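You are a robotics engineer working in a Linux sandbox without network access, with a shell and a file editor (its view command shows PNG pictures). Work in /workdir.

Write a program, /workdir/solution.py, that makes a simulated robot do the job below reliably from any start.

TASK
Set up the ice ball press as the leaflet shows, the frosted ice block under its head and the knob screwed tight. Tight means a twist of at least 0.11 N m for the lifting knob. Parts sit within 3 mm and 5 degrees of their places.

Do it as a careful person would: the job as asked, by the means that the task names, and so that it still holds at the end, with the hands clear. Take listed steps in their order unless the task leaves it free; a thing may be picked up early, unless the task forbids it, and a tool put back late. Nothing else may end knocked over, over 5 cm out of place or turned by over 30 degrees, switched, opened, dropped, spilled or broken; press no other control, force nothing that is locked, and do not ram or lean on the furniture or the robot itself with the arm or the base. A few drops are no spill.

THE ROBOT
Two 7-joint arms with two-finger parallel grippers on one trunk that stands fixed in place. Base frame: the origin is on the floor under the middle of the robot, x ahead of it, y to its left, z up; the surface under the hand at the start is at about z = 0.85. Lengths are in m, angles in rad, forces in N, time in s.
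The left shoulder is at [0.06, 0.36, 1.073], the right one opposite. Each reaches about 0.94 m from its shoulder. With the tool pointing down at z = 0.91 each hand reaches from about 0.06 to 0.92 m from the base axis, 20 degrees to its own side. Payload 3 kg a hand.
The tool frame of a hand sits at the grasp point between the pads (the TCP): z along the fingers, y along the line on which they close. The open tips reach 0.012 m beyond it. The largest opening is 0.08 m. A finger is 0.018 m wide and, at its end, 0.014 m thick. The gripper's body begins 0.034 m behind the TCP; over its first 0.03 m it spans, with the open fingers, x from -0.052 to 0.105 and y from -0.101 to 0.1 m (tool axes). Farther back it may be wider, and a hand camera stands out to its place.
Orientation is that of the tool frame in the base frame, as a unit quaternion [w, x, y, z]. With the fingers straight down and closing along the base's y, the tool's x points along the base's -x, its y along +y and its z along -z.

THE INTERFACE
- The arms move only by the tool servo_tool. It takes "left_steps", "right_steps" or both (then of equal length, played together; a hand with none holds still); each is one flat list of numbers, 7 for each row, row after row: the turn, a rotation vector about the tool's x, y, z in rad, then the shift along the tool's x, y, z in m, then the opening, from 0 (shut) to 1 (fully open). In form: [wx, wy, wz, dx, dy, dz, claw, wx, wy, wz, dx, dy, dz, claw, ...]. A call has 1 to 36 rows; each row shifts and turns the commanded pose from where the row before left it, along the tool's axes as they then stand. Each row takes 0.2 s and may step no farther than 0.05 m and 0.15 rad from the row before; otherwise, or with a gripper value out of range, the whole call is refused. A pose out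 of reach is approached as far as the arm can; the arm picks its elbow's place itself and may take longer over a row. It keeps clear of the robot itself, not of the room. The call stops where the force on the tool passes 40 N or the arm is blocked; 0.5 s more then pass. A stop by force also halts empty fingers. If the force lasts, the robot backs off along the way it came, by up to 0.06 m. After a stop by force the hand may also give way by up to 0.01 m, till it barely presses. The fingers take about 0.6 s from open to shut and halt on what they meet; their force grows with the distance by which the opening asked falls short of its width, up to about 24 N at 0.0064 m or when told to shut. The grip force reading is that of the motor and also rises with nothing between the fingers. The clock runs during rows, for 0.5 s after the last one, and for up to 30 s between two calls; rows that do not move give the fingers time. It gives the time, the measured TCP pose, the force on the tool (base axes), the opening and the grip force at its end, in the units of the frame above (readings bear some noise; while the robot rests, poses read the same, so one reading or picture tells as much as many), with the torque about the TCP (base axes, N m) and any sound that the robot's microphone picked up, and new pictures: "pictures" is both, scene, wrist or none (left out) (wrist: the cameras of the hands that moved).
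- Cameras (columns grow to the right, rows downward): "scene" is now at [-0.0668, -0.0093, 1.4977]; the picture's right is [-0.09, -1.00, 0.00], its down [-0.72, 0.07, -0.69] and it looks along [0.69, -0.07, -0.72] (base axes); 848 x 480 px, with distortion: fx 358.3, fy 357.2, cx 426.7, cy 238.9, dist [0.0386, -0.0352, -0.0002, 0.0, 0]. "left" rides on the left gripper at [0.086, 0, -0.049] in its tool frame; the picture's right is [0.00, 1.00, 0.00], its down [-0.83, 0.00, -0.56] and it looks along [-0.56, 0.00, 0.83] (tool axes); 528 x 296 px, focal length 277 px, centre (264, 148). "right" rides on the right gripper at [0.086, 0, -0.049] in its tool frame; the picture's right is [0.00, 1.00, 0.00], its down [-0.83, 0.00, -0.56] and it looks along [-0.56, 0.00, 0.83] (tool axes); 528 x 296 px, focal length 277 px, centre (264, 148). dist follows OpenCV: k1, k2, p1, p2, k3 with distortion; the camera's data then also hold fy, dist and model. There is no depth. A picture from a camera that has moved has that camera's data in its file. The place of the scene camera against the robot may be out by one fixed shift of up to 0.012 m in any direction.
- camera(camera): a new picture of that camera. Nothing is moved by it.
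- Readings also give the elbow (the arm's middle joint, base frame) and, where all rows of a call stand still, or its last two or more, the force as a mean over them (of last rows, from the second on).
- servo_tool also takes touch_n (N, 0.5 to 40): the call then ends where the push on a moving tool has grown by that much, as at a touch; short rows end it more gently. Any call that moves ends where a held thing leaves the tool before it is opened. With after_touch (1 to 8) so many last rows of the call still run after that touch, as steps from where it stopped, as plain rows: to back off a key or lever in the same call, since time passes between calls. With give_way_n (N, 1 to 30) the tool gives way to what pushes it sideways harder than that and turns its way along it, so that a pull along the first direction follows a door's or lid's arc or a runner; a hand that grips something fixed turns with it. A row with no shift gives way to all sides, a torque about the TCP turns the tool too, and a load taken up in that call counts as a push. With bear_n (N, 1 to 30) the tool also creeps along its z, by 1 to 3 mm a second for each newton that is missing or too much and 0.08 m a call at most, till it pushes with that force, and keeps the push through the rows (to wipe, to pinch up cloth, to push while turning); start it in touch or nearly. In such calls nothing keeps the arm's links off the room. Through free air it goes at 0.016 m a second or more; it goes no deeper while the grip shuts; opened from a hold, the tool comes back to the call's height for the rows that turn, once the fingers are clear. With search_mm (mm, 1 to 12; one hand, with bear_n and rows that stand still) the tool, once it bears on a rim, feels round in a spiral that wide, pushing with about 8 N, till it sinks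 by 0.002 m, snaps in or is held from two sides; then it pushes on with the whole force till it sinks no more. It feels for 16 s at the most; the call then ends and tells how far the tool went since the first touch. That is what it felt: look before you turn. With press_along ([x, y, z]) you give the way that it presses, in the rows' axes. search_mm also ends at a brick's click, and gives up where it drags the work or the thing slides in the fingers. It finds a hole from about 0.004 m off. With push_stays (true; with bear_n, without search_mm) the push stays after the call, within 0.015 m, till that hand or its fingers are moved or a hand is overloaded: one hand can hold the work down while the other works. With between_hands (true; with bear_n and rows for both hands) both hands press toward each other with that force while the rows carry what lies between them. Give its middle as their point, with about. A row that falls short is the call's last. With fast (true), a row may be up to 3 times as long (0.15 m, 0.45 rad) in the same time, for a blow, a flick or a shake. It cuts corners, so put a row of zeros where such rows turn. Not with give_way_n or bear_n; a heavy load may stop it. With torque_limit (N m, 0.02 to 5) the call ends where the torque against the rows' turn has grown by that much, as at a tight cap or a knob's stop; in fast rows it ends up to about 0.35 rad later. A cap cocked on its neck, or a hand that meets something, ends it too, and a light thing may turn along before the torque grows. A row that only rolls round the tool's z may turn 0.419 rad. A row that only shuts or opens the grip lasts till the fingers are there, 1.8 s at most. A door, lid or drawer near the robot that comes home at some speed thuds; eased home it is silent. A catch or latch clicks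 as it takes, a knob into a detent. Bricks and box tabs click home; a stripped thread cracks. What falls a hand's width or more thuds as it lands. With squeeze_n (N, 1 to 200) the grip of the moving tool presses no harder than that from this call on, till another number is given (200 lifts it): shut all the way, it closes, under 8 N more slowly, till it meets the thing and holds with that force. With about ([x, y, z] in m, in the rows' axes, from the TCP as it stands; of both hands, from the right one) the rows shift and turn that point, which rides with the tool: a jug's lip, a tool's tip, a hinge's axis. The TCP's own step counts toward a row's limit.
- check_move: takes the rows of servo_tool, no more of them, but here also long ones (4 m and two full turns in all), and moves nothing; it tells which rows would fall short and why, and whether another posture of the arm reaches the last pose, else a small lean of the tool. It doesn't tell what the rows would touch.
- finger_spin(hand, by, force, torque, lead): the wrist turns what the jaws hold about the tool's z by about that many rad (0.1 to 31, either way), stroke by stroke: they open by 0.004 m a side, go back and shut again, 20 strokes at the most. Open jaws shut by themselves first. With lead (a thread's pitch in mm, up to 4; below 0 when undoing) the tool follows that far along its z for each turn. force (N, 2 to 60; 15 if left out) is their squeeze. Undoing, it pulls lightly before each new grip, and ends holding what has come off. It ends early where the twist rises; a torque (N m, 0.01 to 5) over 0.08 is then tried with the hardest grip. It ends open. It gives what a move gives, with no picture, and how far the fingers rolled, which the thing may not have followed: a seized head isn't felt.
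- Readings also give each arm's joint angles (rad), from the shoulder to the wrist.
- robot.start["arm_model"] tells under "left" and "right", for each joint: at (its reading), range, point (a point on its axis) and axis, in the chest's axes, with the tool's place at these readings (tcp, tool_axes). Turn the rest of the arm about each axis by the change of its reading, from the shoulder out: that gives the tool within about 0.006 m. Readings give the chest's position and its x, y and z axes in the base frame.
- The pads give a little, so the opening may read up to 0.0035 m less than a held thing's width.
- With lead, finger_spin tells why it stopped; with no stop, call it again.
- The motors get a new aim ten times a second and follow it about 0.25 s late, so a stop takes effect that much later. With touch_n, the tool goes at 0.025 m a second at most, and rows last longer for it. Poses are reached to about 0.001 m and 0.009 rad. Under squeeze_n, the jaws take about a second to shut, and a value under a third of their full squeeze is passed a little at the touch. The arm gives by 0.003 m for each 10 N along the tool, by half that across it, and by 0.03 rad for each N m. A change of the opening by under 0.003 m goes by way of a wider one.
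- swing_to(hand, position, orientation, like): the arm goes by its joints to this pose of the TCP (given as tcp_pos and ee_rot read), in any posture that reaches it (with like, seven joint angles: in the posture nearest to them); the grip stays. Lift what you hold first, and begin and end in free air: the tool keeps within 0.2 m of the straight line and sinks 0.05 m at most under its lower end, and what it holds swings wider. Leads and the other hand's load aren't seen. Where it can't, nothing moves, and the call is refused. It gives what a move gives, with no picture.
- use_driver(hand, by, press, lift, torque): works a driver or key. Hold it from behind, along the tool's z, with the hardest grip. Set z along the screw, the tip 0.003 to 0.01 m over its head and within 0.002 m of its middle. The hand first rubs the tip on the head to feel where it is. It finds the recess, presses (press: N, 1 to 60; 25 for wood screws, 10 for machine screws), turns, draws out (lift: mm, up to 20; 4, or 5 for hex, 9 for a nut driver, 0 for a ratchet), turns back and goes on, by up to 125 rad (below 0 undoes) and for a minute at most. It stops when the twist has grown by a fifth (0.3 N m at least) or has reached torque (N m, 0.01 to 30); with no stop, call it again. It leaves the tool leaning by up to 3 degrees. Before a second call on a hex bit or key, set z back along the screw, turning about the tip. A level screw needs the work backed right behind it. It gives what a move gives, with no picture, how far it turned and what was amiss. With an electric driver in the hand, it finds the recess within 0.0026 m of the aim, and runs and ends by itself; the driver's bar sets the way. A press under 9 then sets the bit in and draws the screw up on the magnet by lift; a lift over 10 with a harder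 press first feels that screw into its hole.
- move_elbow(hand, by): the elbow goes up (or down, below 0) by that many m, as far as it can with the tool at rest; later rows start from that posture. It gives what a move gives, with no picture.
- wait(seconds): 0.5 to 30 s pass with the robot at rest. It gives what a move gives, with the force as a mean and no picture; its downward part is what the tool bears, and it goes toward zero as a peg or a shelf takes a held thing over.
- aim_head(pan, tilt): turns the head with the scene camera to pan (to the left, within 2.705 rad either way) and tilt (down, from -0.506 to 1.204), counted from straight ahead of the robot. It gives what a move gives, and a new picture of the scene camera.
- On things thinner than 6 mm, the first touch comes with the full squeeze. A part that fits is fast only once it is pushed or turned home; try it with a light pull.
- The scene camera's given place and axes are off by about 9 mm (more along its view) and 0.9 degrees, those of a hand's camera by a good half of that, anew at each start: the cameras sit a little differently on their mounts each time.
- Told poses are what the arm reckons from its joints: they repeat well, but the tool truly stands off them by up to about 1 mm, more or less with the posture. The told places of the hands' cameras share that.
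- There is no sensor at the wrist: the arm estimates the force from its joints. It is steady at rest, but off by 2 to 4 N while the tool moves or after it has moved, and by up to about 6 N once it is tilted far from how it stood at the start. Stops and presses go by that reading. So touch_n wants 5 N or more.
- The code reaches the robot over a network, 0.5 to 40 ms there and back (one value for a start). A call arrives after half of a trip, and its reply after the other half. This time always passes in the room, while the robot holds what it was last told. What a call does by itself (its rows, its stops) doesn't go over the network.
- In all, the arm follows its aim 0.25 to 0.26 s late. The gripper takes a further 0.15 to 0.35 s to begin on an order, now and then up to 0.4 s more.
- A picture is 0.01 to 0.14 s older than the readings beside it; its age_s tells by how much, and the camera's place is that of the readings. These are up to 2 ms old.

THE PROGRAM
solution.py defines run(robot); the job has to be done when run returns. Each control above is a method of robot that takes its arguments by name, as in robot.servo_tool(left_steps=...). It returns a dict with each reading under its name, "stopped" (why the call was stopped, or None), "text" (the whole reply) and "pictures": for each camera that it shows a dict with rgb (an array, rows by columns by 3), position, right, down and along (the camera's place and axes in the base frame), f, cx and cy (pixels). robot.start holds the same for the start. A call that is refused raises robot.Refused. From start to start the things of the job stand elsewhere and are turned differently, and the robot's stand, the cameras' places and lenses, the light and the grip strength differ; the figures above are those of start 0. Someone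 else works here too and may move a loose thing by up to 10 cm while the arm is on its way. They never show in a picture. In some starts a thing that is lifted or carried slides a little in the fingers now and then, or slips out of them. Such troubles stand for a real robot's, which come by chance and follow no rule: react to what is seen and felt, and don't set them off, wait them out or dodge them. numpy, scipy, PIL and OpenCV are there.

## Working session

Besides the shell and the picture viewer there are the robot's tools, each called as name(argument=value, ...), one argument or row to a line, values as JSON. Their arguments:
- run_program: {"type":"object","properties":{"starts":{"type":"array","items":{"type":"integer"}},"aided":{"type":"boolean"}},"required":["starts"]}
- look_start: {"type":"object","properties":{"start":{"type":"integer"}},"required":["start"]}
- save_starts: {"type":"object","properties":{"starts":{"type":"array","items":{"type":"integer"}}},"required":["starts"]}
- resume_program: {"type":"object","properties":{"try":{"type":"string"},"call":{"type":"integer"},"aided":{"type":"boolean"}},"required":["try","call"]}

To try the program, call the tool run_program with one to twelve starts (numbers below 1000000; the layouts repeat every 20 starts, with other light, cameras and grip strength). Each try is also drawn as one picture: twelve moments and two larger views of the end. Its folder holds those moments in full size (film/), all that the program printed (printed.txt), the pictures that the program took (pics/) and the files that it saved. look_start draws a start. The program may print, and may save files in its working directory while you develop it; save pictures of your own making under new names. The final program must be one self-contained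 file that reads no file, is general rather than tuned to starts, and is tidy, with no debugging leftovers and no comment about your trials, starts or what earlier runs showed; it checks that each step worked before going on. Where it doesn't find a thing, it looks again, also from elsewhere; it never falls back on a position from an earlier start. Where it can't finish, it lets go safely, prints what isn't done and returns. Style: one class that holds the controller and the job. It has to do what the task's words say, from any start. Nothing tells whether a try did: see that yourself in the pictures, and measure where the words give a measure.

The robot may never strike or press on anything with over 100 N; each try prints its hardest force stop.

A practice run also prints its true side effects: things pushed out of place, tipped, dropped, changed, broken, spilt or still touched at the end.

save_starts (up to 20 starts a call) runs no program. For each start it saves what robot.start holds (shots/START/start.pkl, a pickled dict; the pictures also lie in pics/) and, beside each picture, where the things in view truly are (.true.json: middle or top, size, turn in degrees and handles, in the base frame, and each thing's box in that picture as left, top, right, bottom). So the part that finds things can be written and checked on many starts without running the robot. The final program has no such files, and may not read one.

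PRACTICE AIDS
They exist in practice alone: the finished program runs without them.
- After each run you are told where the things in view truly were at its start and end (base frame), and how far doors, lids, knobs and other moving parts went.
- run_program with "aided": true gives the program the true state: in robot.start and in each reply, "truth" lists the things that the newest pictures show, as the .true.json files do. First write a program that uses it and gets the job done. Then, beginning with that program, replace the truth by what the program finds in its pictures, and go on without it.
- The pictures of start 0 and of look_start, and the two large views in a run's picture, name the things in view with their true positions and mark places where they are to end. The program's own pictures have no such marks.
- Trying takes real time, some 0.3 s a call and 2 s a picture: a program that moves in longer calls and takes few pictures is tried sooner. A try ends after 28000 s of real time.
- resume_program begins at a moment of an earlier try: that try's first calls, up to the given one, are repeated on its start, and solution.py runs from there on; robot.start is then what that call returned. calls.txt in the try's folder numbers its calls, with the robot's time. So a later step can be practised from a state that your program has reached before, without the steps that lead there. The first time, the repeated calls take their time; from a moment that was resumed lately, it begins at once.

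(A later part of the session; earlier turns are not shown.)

View /workdir/v/b.png

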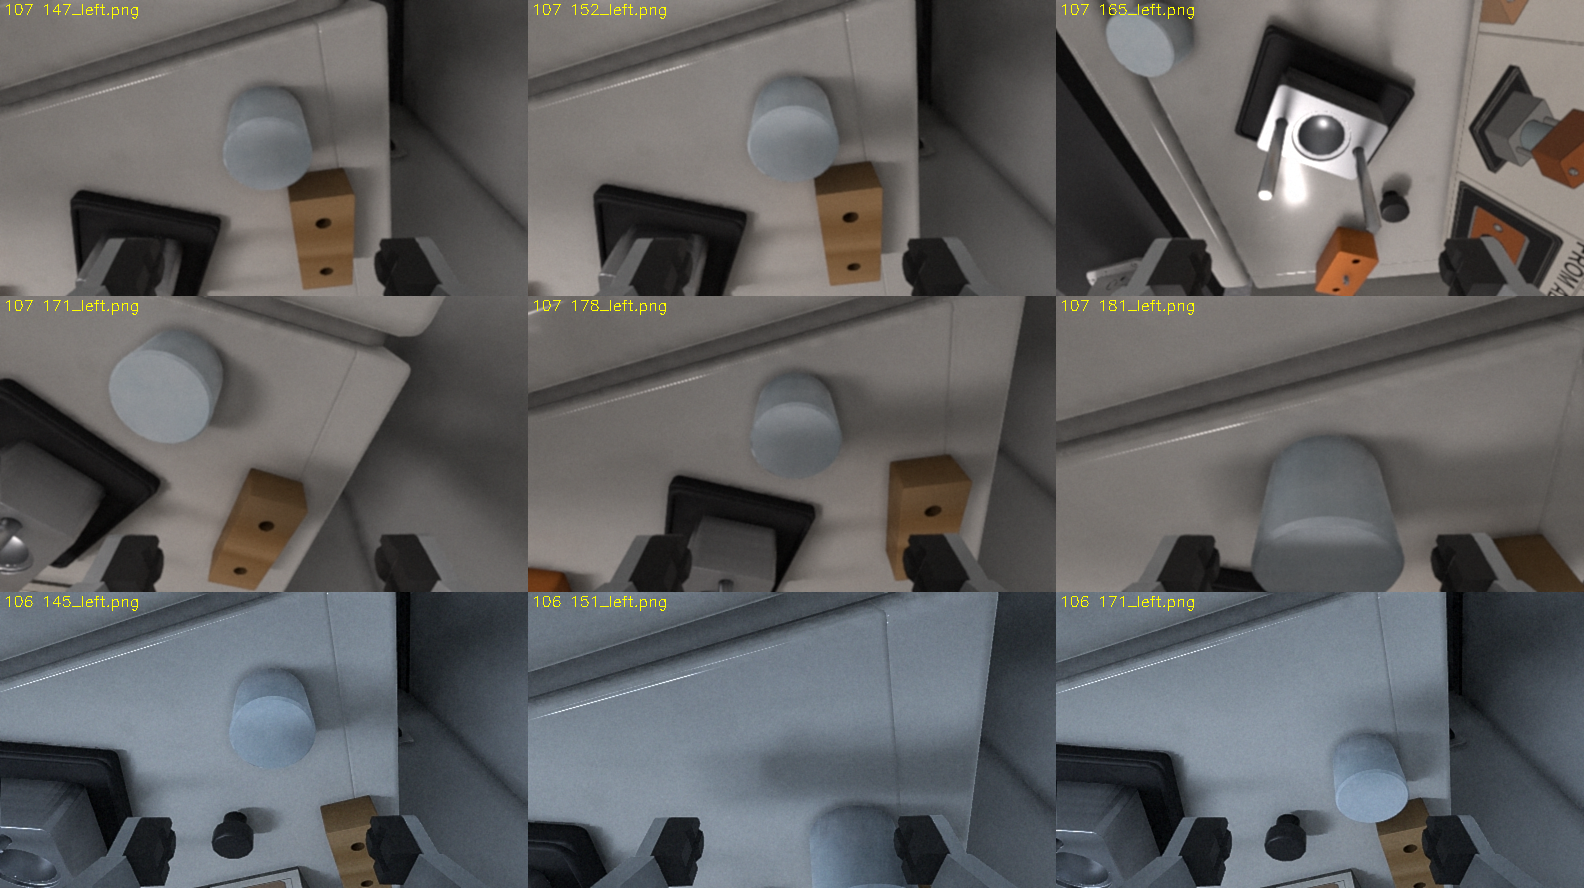

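run_program(
  starts=[110,111,112,113,114,115,116,117,118,119],
)

```text
start 110: the program ran to its end; ended at 463 s after 227 calls; force stops 0; side effects: none; picture: runs/046_start110/film.png
truly, at the start (base frame, m): ice press base middle [0.65, 0.071, 0.878], turned -6.0 degrees; guide rod middle [0.58, 0.294, 0.913], turned -94.0 degrees; guide rod middle [0.64, 0.29, 0.913], turned -94.0 degrees; frosted ice block middle [0.592, -0.134, 0.872], turned 75.0 degrees; press head middle [0.71, -0.093, 0.876], turned 0.0 degrees; lifting knob middle [0.581, -0.048, 0.865], turned 75.0 degrees; mug middle [0.548, -0.35, 0.957], turned -120.0 degrees; rod holder middle [0.61, 0.292, 0.865], turned -94.0 degrees; kettle lid middle [0.809, -0.415, 1.125], turned to -0.0 degrees (shut 0.0, open 82.0); kettle switch middle [0.712, -0.467, 0.948], turned to 0.0 degrees (shut 0.0, open 14.0); kettle middle [0.808, -0.443, 1.024], turned -90.0 degrees; leaflet middle [0.891, 0.059, 0.983], turned -86.0 degrees; kettle base middle [0.808, -0.412, 0.921], turned -90.0 degrees
truly, at the end (base frame, m): ice press base middle [0.65, 0.071, 0.878], turned -6.0 degrees; guide rod middle [0.614, 0.074, 0.937], turned -175.0 degrees; guide rod middle [0.685, 0.066, 0.937], turned -175.0 degrees; frosted ice block middle [0.649, 0.07, 0.925], turned 53.0 degrees; press head middle [0.649, 0.07, 0.97], turned -8.0 degrees; lifting knob middle [0.649, 0.07, 1.001], turned 97.0 degrees; mug middle [0.548, -0.35, 0.957], turned -120.0 degrees
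truly, parts that move: kettle lid turns from 0 (shut) to 82 (open) degrees: -0 at the start, -0 to -0 on the way, -0 at the end; kettle switch turns from 0 (shut) to 14 (open) degrees: 0 at the start, 0 to 0 on the way, 0 at the end
The press is set up and the knob is tight.

start 111: the program ran to its end; ended at 516 s after 255 calls; force stops 0; side effects: none; picture: runs/046_start111/film.png
truly, at the start (base frame, m): ice press base middle [0.488, -0.034, 0.878], turned -77.0 degrees; guide rod middle [0.526, 0.152, 0.913], turned -83.0 degrees; guide rod middle [0.586, 0.159, 0.913], turned -83.0 degrees; frosted ice block middle [0.409, 0.134, 0.872], turned -153.0 degrees; press head middle [0.547, -0.241, 0.876], turned -147.0 degrees; lifting knob middle [0.424, -0.208, 0.865], turned 127.0 degrees; mug middle [0.398, -0.5, 0.957], turned -120.0 degrees; kettle lid middle [0.659, -0.565, 1.125], turned to -0.0 degrees (shut 0.0, open 82.0); rod holder middle [0.556, 0.156, 0.865], turned -83.0 degrees; kettle middle [0.658, -0.593, 1.024], turned -90.0 degrees; kettle switch middle [0.562, -0.617, 0.948], turned to 0.0 degrees (shut 0.0, open 14.0); kettle base middle [0.658, -0.562, 0.921], turned -90.0 degrees; leaflet middle [0.731, -0.104, 0.983], turned -87.0 degrees
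truly, at the end (base frame, m): ice press base middle [0.489, -0.034, 0.878], turned -77.0 degrees; guide rod middle [0.497, -0.069, 0.937], turned -30.0 degrees; guide rod middle [0.48, 0.001, 0.937], turned -44.0 degrees; frosted ice block middle [0.49, -0.033, 0.925], turned 175.0 degrees; press head middle [0.488, -0.034, 0.97], turned -76.0 degrees; lifting knob middle [0.488, -0.034, 1.001], turned 105.0 degrees; mug middle [0.398, -0.5, 0.957], turned -120.0 degrees; kettle lid middle [0.659, -0.565, 1.125], turned to -0.0 degrees (shut 0.0, open 82.0)
truly, parts that move: kettle lid turns from 0 (shut) to 82 (open) degrees: -0 at the start, -0 to -0 on the way, -0 at the end; kettle switch turns from 0 (shut) to 14 (open) degrees: 0 at the start, 0 to 0 on the way, 0 at the end
Trouble: the ice is no longer between the fingers
The press is set up and the knob is tight.

start 112: the program ran to its end; ended at 589 s after 316 calls; force stops 0; side effects: none; picture: runs/046_start112/film.png
truly, at the start (base frame, m): ice press base middle [0.581, 0.027, 0.878], turned -137.0 degrees; guide rod middle [0.557, 0.199, 0.913], turned -101.0 degrees; guide rod middle [0.616, 0.187, 0.913], turned -101.0 degrees; frosted ice block middle [0.423, 0.182, 0.872], turned 169.0 degrees; press head middle [0.609, -0.185, 0.876], turned 41.0 degrees; lifting knob middle [0.485, -0.223, 0.865], turned -179.0 degrees; rod holder middle [0.587, 0.193, 0.865], turned -101.0 degrees; kettle lid middle [0.709, -0.515, 1.125], turned to -0.0 degrees (shut 0.0, open 82.0); mug middle [0.448, -0.45, 0.957], turned -120.0 degrees; kettle middle [0.708, -0.543, 1.024], turned -90.0 degrees; kettle base middle [0.708, -0.512, 0.921], turned -90.0 degrees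; kettle switch middle [0.612, -0.567, 0.948], turned to 0.0 degrees (shut 0.0, open 14.0); leaflet middle [0.799, -0.02, 0.983], turned -90.0 degrees
truly, at the end (base frame, m): ice press base middle [0.581, 0.027, 0.878], turned -137.0 degrees; guide rod middle [0.608, 0.051, 0.937], turned -135.0 degrees; guide rod middle [0.555, 0.002, 0.937], turned -135.0 degrees; frosted ice block middle [0.581, 0.026, 0.925], turned -133.0 degrees; press head middle [0.582, 0.027, 0.97], turned 42.0 degrees; lifting knob middle [0.582, 0.027, 1.001], turned 122.0 degrees; mug middle [0.448, -0.45, 0.957], turned -120.0 degrees
truly, parts that move: kettle lid turns from 0 (shut) to 82 (open) degrees: -0 at the start, -0 to -0 on the way, -0 at the end; kettle switch turns from 0 (shut) to 14 (open) degrees: 0 at the start, 0 to 0 on the way, 0 at the end
Trouble: the head slipped out of the fingers
Trouble: the head slipped out of the fingers
The press is set up and the knob is tight.

start 113: the program ran to its end; ended at 451 s after 205 calls; force stops 0; side effects: none; picture: runs/046_start113/film.png
truly, at the start (base frame, m): ice press base middle [0.46, 0.016, 0.878], turned 177.0 degrees; guide rod middle [0.482, 0.142, 0.913], turned -74.0 degrees; guide rod middle [0.54, 0.158, 0.913], turned -74.0 degrees; frosted ice block middle [0.423, 0.238, 0.872], turned 57.0 degrees; press head middle [0.56, -0.123, 0.876], turned -96.0 degrees; lifting knob middle [0.451, -0.115, 0.865], turned 93.0 degrees; kettle lid middle [0.659, -0.465, 1.125], turned to -0.0 degrees (shut 0.0, open 82.0); kettle middle [0.658, -0.493, 1.024], turned -90.0 degrees; leaflet middle [0.723, 0.076, 0.983], turned -88.0 degrees; rod holder middle [0.511, 0.15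, 0.865], turned -74.0 degrees; kettle base middle [0.658, -0.462, 0.921], turned -90.0 degrees; mug middle [0.398, -0.4, 0.957], turned -120.0 degrees; kettle switch middle [0.562, -0.517, 0.948], turned to 0.0 degrees (shut 0.0, open 14.0)
truly, at the end (base frame, m): ice press base middle [0.46, 0.016, 0.878], turned 177.0 degrees; guide rod middle [0.496, 0.014, 0.937], turned -151.0 degrees; guide rod middle [0.424, 0.018, 0.937], turned -150.0 degrees; frosted ice block middle [0.46, 0.016, 0.925], turned 69.0 degrees; press head middle [0.46, 0.016, 0.97], turned -4.0 degrees; lifting knob middle [0.46, 0.016, 1.001], turned 132.0 degrees; mug middle [0.398, -0.4, 0.957], turned -120.0 degrees; kettle lid middle [0.659, -0.465, 1.125], turned to -0.0 degrees (shut 0.0, open 82.0); kettle switch middle [0.562, -0.517, 0.948], turned to 0.0 degrees (shut 0.0, open 14.0); mug middle [0.438, -0.7, 0.957], turned -70.0 degrees
truly, parts that move: kettle lid turns from 0 (shut) to 82 (open) degrees: -0 at the start, -0 to -0 on the way, -0 at the end; kettle switch turns from 0 (shut) to 14 (open) degrees: 0 at the start, 0 to 0 on the way, 0 at the end
The press is set up and the knob is tight.

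start 114: the program ran to its end; ended at 472 s after 221 calls; force stops 0; side effects: none; picture: runs/046_start114/film.png
truly, at the start (base frame, m): ice press base middle [0.457, -0.065, 0.878], turned 176.0 degrees; guide rod middle [0.479, 0.2, 0.913], turned -101.0 degrees; guide rod middle [0.538, 0.189, 0.913], turned -101.0 degrees; frosted ice block middle [0.518, 0.095, 0.872], turned -104.0 degrees; press head middle [0.416, -0.205, 0.876], turned 103.0 degrees; lifting knob middle [0.594, -0.044, 0.865], turned 96.0 degrees; mug middle [0.398, -0.45, 0.957], turned -120.0 degrees; rod holder middle [0.508, 0.194, 0.865], turned -101.0 degrees; kettle lid middle [0.659, -0.515, 1.125], turned to -0.0 degrees (shut 0.0, open 82.0); leaflet middle [0.749, -0.02, 0.983], turned -90.0 degrees; kettle middle [0.658, -0.543, 1.024], turned -90.0 degrees; kettle base middle [0.658, -0.512, 0.921], turned -90.0 degrees; kettle switch middle [0.561, -0.567, 0.948], turned to 0.0 degrees (shut 0.0, open 14.0)
truly, at the end (base frame, m): ice press base middle [0.457, -0.065, 0.878], turned 176.0 degrees; guide rod middle [0.42, -0.063, 0.937], turned 180.0 degrees; guide rod middle [0.493, -0.067, 0.937], turned 178.0 degrees; frosted ice block middle [0.456, -0.065, 0.925], turned -93.0 degrees; press head middle [0.456, -0.065, 0.97], turned -3.0 degrees; lifting knob middle [0.456, -0.065, 1.001], turned -137.0 degrees; mug middle [0.398, -0.45, 0.957], turned -120.0 degrees; kettle lid middle [0.659, -0.515, 1.125], turned to -0.0 degrees (shut 0.0, open 82.0); rod holder middle [0.508, 0.194, 0.865], turned -101.0 degrees; kettle switch middle [0.561, -0.567, 0.948], turned to 0.0 degrees (shut 0.0, open 14.0)
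truly, parts that move: kettle lid turns from 0 (shut) to 82 (open) degrees: -0 at the start, -0 to -0 on the way, -0 at the end; kettle switch turns from 0 (shut) to 14 (open) degrees: 0 at the start, 0 to 0 on the way, 0 at the end
The press is set up and the knob is tight.

start 115: the program ran to its end; ended at 459 s after 218 calls; force stops 0; side effects: none; picture: runs/046_start115/film.png
truly, at the start (base frame, m): ice press base middle [0.526, -0.054, 0.878], turned -65.0 degrees; guide rod middle [0.487, 0.16, 0.913], turned -61.0 degrees; guide rod middle [0.539, 0.19, 0.913], turned -61.0 degrees; frosted ice block middle [0.395, -0.037, 0.872], turned 72.0 degrees; press head middle [0.347, 0.078, 0.876], turned -172.0 degrees; lifting knob middle [0.406, -0.201, 0.865], turned 138.0 degrees; rod holder middle [0.513, 0.175, 0.865], turned -61.0 degrees; kettle lid middle [0.659, -0.465, 1.125], turned to -0.0 degrees (shut 0.0, open 82.0); leaflet middle [0.731, 0.023, 0.983], turned -92.0 degrees; kettle middle [0.658, -0.493, 1.024], turned -90.0 degrees; mug middle [0.398, -0.4, 0.957], turned -120.0 degrees; kettle base middle [0.658, -0.462, 0.921], turned -90.0 degrees; kettle switch middle [0.561, -0.517, 0.948], turned to 0.0 degrees (shut 0.0, open 14.0)
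truly, at the end (base frame, m): ice press base middle [0.526, -0.054, 0.878], turned -65.0 degrees; guide rod middle [0.541, -0.086, 0.937], turned -20.0 degrees; guide rod middle [0.511, -0.021, 0.937], turned -21.0 degrees; frosted ice block middle [0.526, -0.055, 0.925], turned 171.0 degrees; press head middle [0.526, -0.054, 0.97], turned 114.0 degrees; lifting knob middle [0.526, -0.054, 1.001], turned -142.0 degrees; mug middle [0.398, -0.4, 0.957], turned -120.0 degrees; kettle lid middle [0.659, -0.465, 1.125], turned to -0.0 degrees (shut 0.0, open 82.0); kettle switch middle [0.561, -0.517, 0.948], turned to 0.0 degrees (shut 0.0, open 14.0); rod holder middle [0.513, 0.175, 0.865], turned -61.0 degrees; mug middle [0.438, -0.7, 0.957], turned -70.0 degrees
truly, parts that move: kettle lid turns from 0 (shut) to 82 (open) degrees: -0 at the start, -0 to -0 on the way, -0 at the end; kettle switch turns from 0 (shut) to 14 (open) degrees: 0 at the start, 0 to 0 on the way, 0 at the end; under counter fridge door turns from 0 (shut) to 112 (open) degrees: 0 at the start, 0 to 0 on the way, 0 at the end
The press is set up and the knob is tight.

start 116: the program ran to its end; ended at 454 s after 222 calls; force stops 0; side effects: none; picture: runs/046_start116/film.png
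truly, at the start (base frame, m): ice press base middle [0.635, -0.003, 0.878], turned -12.0 degrees; guide rod middle [0.645, 0.127, 0.913], turned -98.0 degrees; guide rod middle [0.705, 0.118, 0.913], turned -98.0 degrees; frosted ice block middle [0.54, 0.126, 0.872], turned 72.0 degrees; press head middle [0.542, -0.172, 0.876], turned 40.0 degrees; lifting knob middle [0.503, -0.079, 0.865], turned 23.0 degrees; rod holder middle [0.675, 0.123, 0.865], turned -98.0 degrees; mug middle [0.498, -0.5, 0.957], turned -120.0 degrees; leaflet middle [0.849, -0.07, 0.983], turned -90.0 degrees
truly, at the end (base frame, m): ice press base middle [0.635, -0.003, 0.878], turned -12.0 degrees; guide rod middle [0.599, 0.005, 0.937], turned 179.0 degrees; guide rod middle [0.67, -0.011, 0.937], turned 179.0 degrees; frosted ice block middle [0.634, -0.002, 0.925], turned 74.0 degrees; press head middle [0.634, -0.003, 0.97], turned -14.0 degrees; lifting knob middle [0.634, -0.003, 1.001], turned 92.0 degrees; mug middle [0.498, -0.5, 0.957], turned -120.0 degrees
truly, parts that move: kettle lid turns from 0 (shut) to 82 (open) degrees: -0 at the start, -0 to -0 on the way, -0 at the end; under counter fridge door turns from 0 (shut) to 112 (open) degrees: 0 at the start, 0 to 0 on the way, 0 at the end
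The press is set up and the knob is tight.

start 117: the program ran to its end; ended at 533 s after 258 calls; force stops 0; side effects: none; picture: runs/046_start117/film.png
truly, at the start (base frame, m): ice press base middle [0.5, 0.074, 0.878], turned -21.0 degrees; guide rod middle [0.504, 0.293, 0.913], turned -90.0 degrees; guide rod middle [0.564, 0.293, 0.913], turned -90.0 degrees; frosted ice block middle [0.415, 0.215, 0.872], turned -171.0 degrees; press head middle [0.535, -0.093, 0.876], turned -124.0 degrees; lifting knob middle [0.387, -0.067, 0.865], turned 3.0 degrees; mug middle [0.398, -0.35, 0.957], turned -120.0 degrees; rod holder middle [0.534, 0.293, 0.865], turned -90.0 degrees; kettle lid middle [0.659, -0.415, 1.125], turned to -0.0 degrees (shut 0.0, open 82.0); kettle middle [0.658, -0.443, 1.024], turned -90.0 degrees; leaflet middle [0.722, 0.112, 0.983], turned -91.0 degrees; kettle base middle [0.658, -0.412, 0.921], turned -90.0 degrees; kettle switch middle [0.561, -0.467, 0.948], turned to 0.0 degrees (shut 0.0, open 14.0)
truly, at the end (base frame, m): ice press base middle [0.5, 0.074, 0.878], turned -21.0 degrees; guide rod middle [0.534, 0.061, 0.937], turned 170.0 degrees; guide rod middle [0.467, 0.087, 0.937], turned 170.0 degrees; frosted ice block middle [0.499, 0.074, 0.925], turned -177.0 degrees; press head middle [0.501, 0.074, 0.97], turned -22.0 degrees; lifting knob middle [0.501, 0.074, 1.001], turned 25.0 degrees; mug middle [0.398, -0.35, 0.957], turned -120.0 degrees; kettle lid middle [0.659, -0.415, 1.125], turned to -0.0 degrees (shut 0.0, open 82.0); kettle switch middle [0.561, -0.467, 0.948], turned to 0.0 degrees (shut 0.0, open 14.0); mug middle [0.438, -0.65, 0.957], turned -70.0 degrees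; rod holder middle [0.534, 0.293, 0.865], turned -90.0 degrees; kettle middle [0.658, -0.443, 1.024], turned -90.0 degrees
truly, parts that move: kettle lid turns from 0 (shut) to 82 (open) degrees: -0 at the start, -0 to -0 on the way, -0 at the end; kettle switch turns from 0 (shut) to 14 (open) degrees: 0 at the start, 0 to 0 on the way, 0 at the end
Trouble: the ice slipped out of the fingers
The press is set up and the knob is tight.

start 118: the program ran to its end; ended at 442 s after 203 calls; force stops 0; side effects: none; picture: runs/046_start118/film.png
truly, at the start (base frame, m): ice press base middle [0.467, -0.072, 0.878], turned -170.0 degrees; guide rod middle [0.582, 0.103, 0.913], turned -97.0 degrees; guide rod middle [0.642, 0.096, 0.913], turned -97.0 degrees; frosted ice block middle [0.479, 0.05, 0.872], turned -153.0 degrees; press head middle [0.515, -0.23, 0.876], turned 117.0 degrees; lifting knob middle [0.609, -0.073, 0.865], turned -88.0 degrees; mug middle [0.448, -0.5, 0.957], turned -120.0 degrees; kettle lid middle [0.709, -0.565, 1.125], turned to -0.0 degrees (shut 0.0, open 82.0); rod holder middle [0.612, 0.1, 0.865], turned -97.0 degrees; leaflet middle [0.801, -0.06, 0.983], turned -90.0 degrees; kettle middle [0.708, -0.593, 1.024], turned -90.0 degrees; kettle base middle [0.708, -0.562, 0.921], turned -90.0 degrees; kettle switch middle [0.611, -0.617, 0.948], turned to 0.0 degrees (shut 0.0, open 14.0)
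truly, at the end (base frame, m): ice press base middle [0.467, -0.072, 0.878], turned -170.0 degrees; guide rod middle [0.502, -0.067, 0.937], turned -159.0 degrees; guide rod middle [0.431, -0.079, 0.937], turned -159.0 degrees; frosted ice block middle [0.466, -0.073, 0.925], turned -113.0 degrees; press head middle [0.467, -0.073, 0.97], turned -172.0 degrees; lifting knob middle [0.467, -0.073, 1.001], turned -160.0 degrees; mug middle [0.448, -0.5, 0.957], turned -120.0 degrees
truly, parts that move: kettle lid turns from 0 (shut) to 82 (open) degrees: -0 at the start, -0 to -0 on the way, -0 at the end; kettle switch turns from 0 (shut) to 14 (open) degrees: 0 at the start, 0 to 0 on the way, 0 at the end
The press is set up and the knob is tight.

start 119: the program ran to its end; ended at 505 s after 256 calls; force stops 0; side effects: none; picture: runs/046_start119/film.png
truly, at the start (base frame, m): ice press base middle [0.45, 0.155, 0.878], turned 13.0 degrees; guide rod middle [0.469, 0.276, 0.913], turned -70.0 degrees; guide rod middle [0.525, 0.297, 0.913], turned -70.0 degrees; frosted ice block middle [0.625, 0.099, 0.872], turned -79.0 degrees; press head middle [0.393, -0.074, 0.876], turned 169.0 degrees; lifting knob middle [0.544, -0.101, 0.865], turned -143.0 degrees; leaflet middle [0.793, 0.086, 0.983], turned -89.0 degrees; rod holder middle [0.497, 0.286, 0.865], turned -70.0 degrees; kettle lid middle [0.709, -0.415, 1.125], turned to -0.0 degrees (shut 0.0, open 82.0); mug middle [0.448, -0.35, 0.957], turned -120.0 degrees
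truly, at the end (base frame, m): ice press base middle [0.45, 0.155, 0.878], turned 13.0 degrees; guide rod middle [0.414, 0.147, 0.937], turned -134.0 degrees; guide rod middle [0.485, 0.163, 0.937], turned -134.0 degrees; frosted ice block middle [0.449, 0.155, 0.925], turned -45.0 degrees; press head middle [0.45, 0.155, 0.97], turned -169.0 degrees; lifting knob middle [0.45, 0.155, 1.001], turned -96.0 degrees; mug middle [0.448, -0.35, 0.957], turned -120.0 degrees; rod holder middle [0.497, 0.286, 0.865], turned -70.0 degrees; kettle switch middle [0.611, -0.467, 0.948], turned to 0.0 degrees (shut 0.0, open 14.0); mug middle [0.488, -0.65, 0.957], turned -70.0 degrees; kettle lid middle [0.709, -0.415, 1.125], turned to -0.0 degrees (shut 0.0, open 82.0)
truly, parts that move: kettle lid turns from 0 (shut) to 82 (open) degrees: -0 at the start, -0 to -0 on the way, -0 at the end; kettle switch turns from 0 (shut) to 14 (open) degrees: 0 at the start, 0 to 0 on the way, 0 at the end
Trouble: the ice is no longer between the fingers
The press is set up and the knob is tight.
```

```bash
cd /workdir; cmp solution.py clean_v1.py && cmp solution.py runs/046_start119/solution.py && echo same; grep -H Trouble runs/04[56]_*/printed.txt; python3 - <<'E'
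import cv2,numpy as np,glob
ims=[]
for d in sorted(glob.glob('runs/04[56]_*')):
    f=[p for p in sorted(glob.glob(d+'/pics/*.png')) if 'scene' not in p][-1]
    im=cv2.resize(cv2.imread(f),(352,197)); cv2.putText(im,d[-3:],(3,14),0,.5,(0,255,255)); ims.append(im)
cv2.imwrite('v/b.png',np.vstack([np.hstack(ims[i:i+5]) for i in range(0,20,5)]))
E
```

```text
same
runs/045_start106/printed.txt:Trouble: the ice is no longer between the fingers
runs/045_start106/printed.txt:Trouble: the knob slipped out of the fingers
runs/045_start106/printed.txt:Trouble: the knob slipped out of the fingers
runs/045_start107/printed.txt:Trouble: the left hand met something on its way down
runs/046_start111/printed.txt:Trouble: the ice is no longer between the fingers
runs/046_start112/printed.txt:Trouble: the head slipped out of the fingers
runs/046_start112/printed.txt:Trouble: the head slipped out of the fingers
runs/046_start117/printed.txt:Trouble: the ice slipped out of the fingers
runs/046_start119/printed.txt:Trouble: the ice is no longer between the fingers
```

View /workdir/v/b.png

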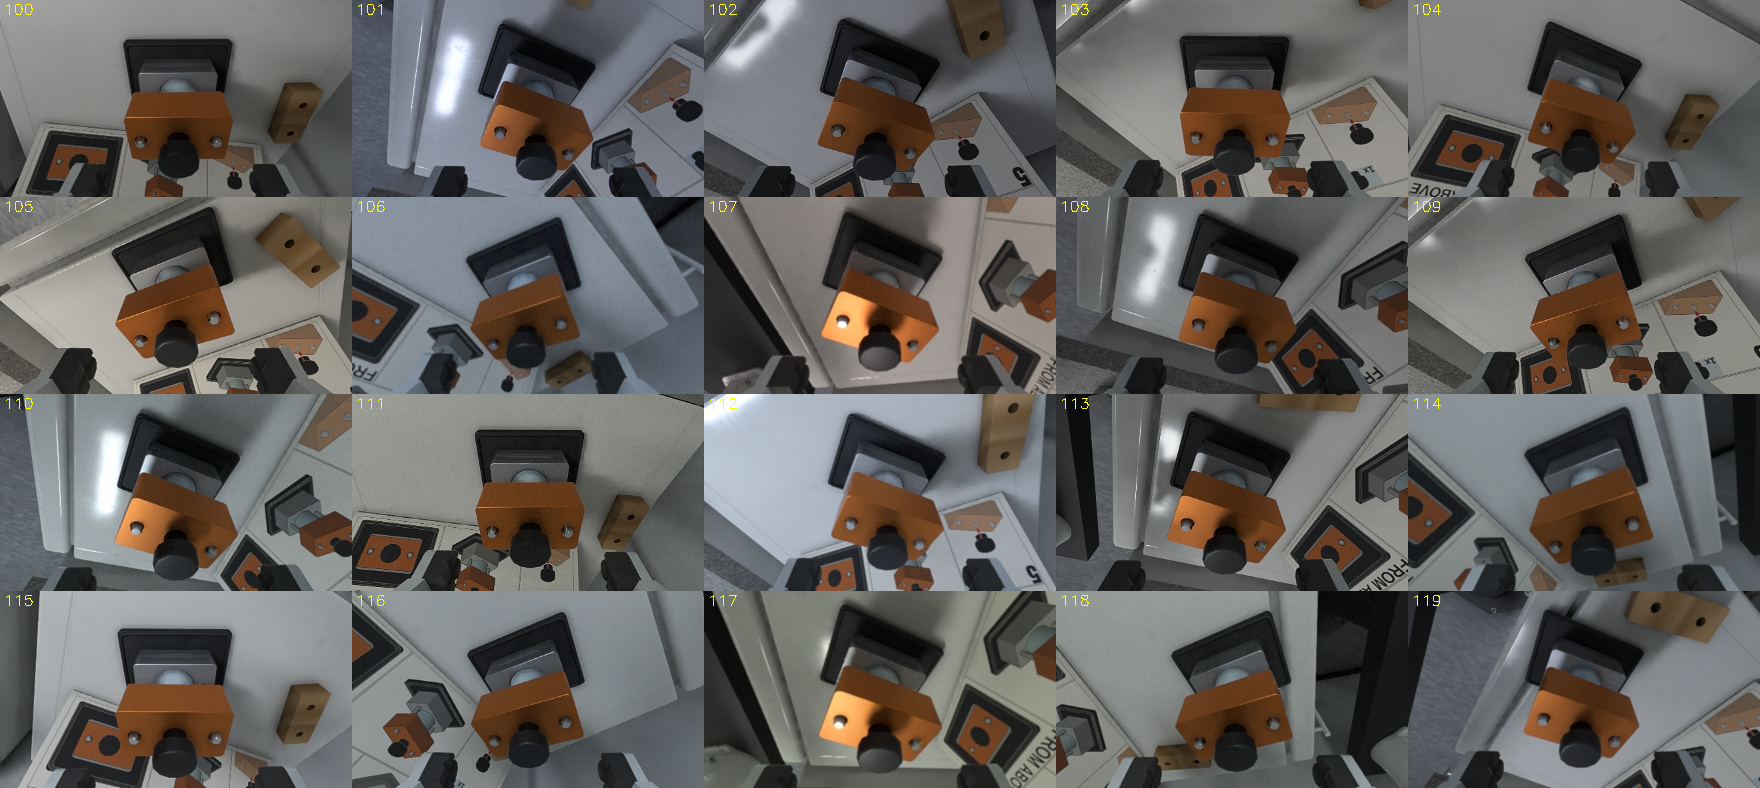

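```bash
cd /workdir && cmp solution.py clean_v1.py && echo same && python3 -m py_compile solution.py && echo compiles && wc -l solution.py && grep -n "^class \|^def \|open(\|truth\|imwrite\|pickle" solution.py
```

```text
same
compiles
1765 solution.py
21:def pose(position=(0, 0, 0), axes=np.eye(3)):
27:def turn(vector):
31:def turn_between(a, b):
36:def upright(x, y, z, yaw=0.0):
40:def hand_pose(position, yaw, pitch=0.0):
45:def nudged(T, step):
50:def shifted(T, shift):
54:def raised(T, height):
58:def placed(T, points):
62:def inverse(T):
66:def yaw_of(T):
70:def levelled(T, z):
74:def heading(T):
79:def pitch_of(T):
84:def unpitched(T):
88:def tilt_of(T):
92:def wrapped(angle, period=2 * np.pi):
96:def apart(a, b):
103:def ring(radius, z, x=0.0, corners=32):
108:def plate(length, width, radius, z):
118:def solid(*layers):
126:def box(xs, ys, zs):
130:def shape(solids, outlines=(), lines=()):
153:def prism(length, width, radius, low, high, bevel=0.0005):
159:def cylinder(radius, low, high, bevel, corners=32):
223:def finger_boxes(opening):
236:def surface_points(form, spacing):
252:def gap(boxes, T, cloud):
261:def make_view(picture):
281:def project(view, points, camera=None):
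286:def on_level(view, pixel, z):
292:def sample(image, pixels):
299:def behind(body, T, eye, points, margin):
310:def along_loop(view, T, loop, spacing):
325:def visible_edges(view, form, T, spacing=3.0):
352:def contrast(looks, gray, warm):
359:def find_edges(view, edges, T, reach):
378:def solve(misses, weights, start, spread, scale):
391:def misfit(view, edges, found, T, camera=None):
395:def agreement(view, form, T):
404:def fit(views, form, guess, spread, reaches=(6, 4, 2.5, 2.5), pivot=np.eye(4)):
421:def best_match(views, form, poses, shifts, blur):
438:def slide_match(view, form, guess, radius, yaws=(0.0,)):
449:def colour_mask(view, name, dark=0.5):
462:def coloured_part(name):
468:def outline_of(view, points):
473:def colour_share(view, name, T):
487:def credit(view, name, T):
495:def resting_spread(view, name):
504:def refine(view, name, guess, radius, swing):
515:def search(view, name, table, allowed):
535:def within_reach(T):
539:def before_leaflet(view, leaflet, T):
547:def fit_mount(sightings, table, height_spread):
571:def foot_credit(view, name, T):
580:def in_fingers(view, name, grip, height_known):
598:def grain_of(view, distance):
629:def streak_scores(view, grain, middles, axis):
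641:def rod_matches(views, middles, directions):
650:def along_axis(middle, axis, name):
657:def lattice(*lines):
661:def on_top(view, points):
673:def rod_suspects(views, surface, leaflet):
689:def part_suspects(views, name, surface, leaflet):
701:def suspects(views, name, surface, leaflet):
707:def patches(view, name):
719:def in_socket(views, socket, play):
729:def standing_rod(views, guess, table, sockets):
742:def fallen_rod(views, guess, table):
760:def resolve_part(views, name, guess, table):
809:def kind(key):
813:def own_side(hand, point):
818:def azimuth(hand, position):
824:def wrist_turn(hand, T):
829:def wrist_bend(hand, T):
838:def excess(amount, unit):
842:def awkwardness(hand, T):
855:def between(hand, a, b, share):
864:def aimed_at(point, yaw, pitch, distance):
871:def depth_below(cloud, T):
876:def righting_grasps(name, T, table):
920:class IceBallPress:
1764:def run(robot):
```

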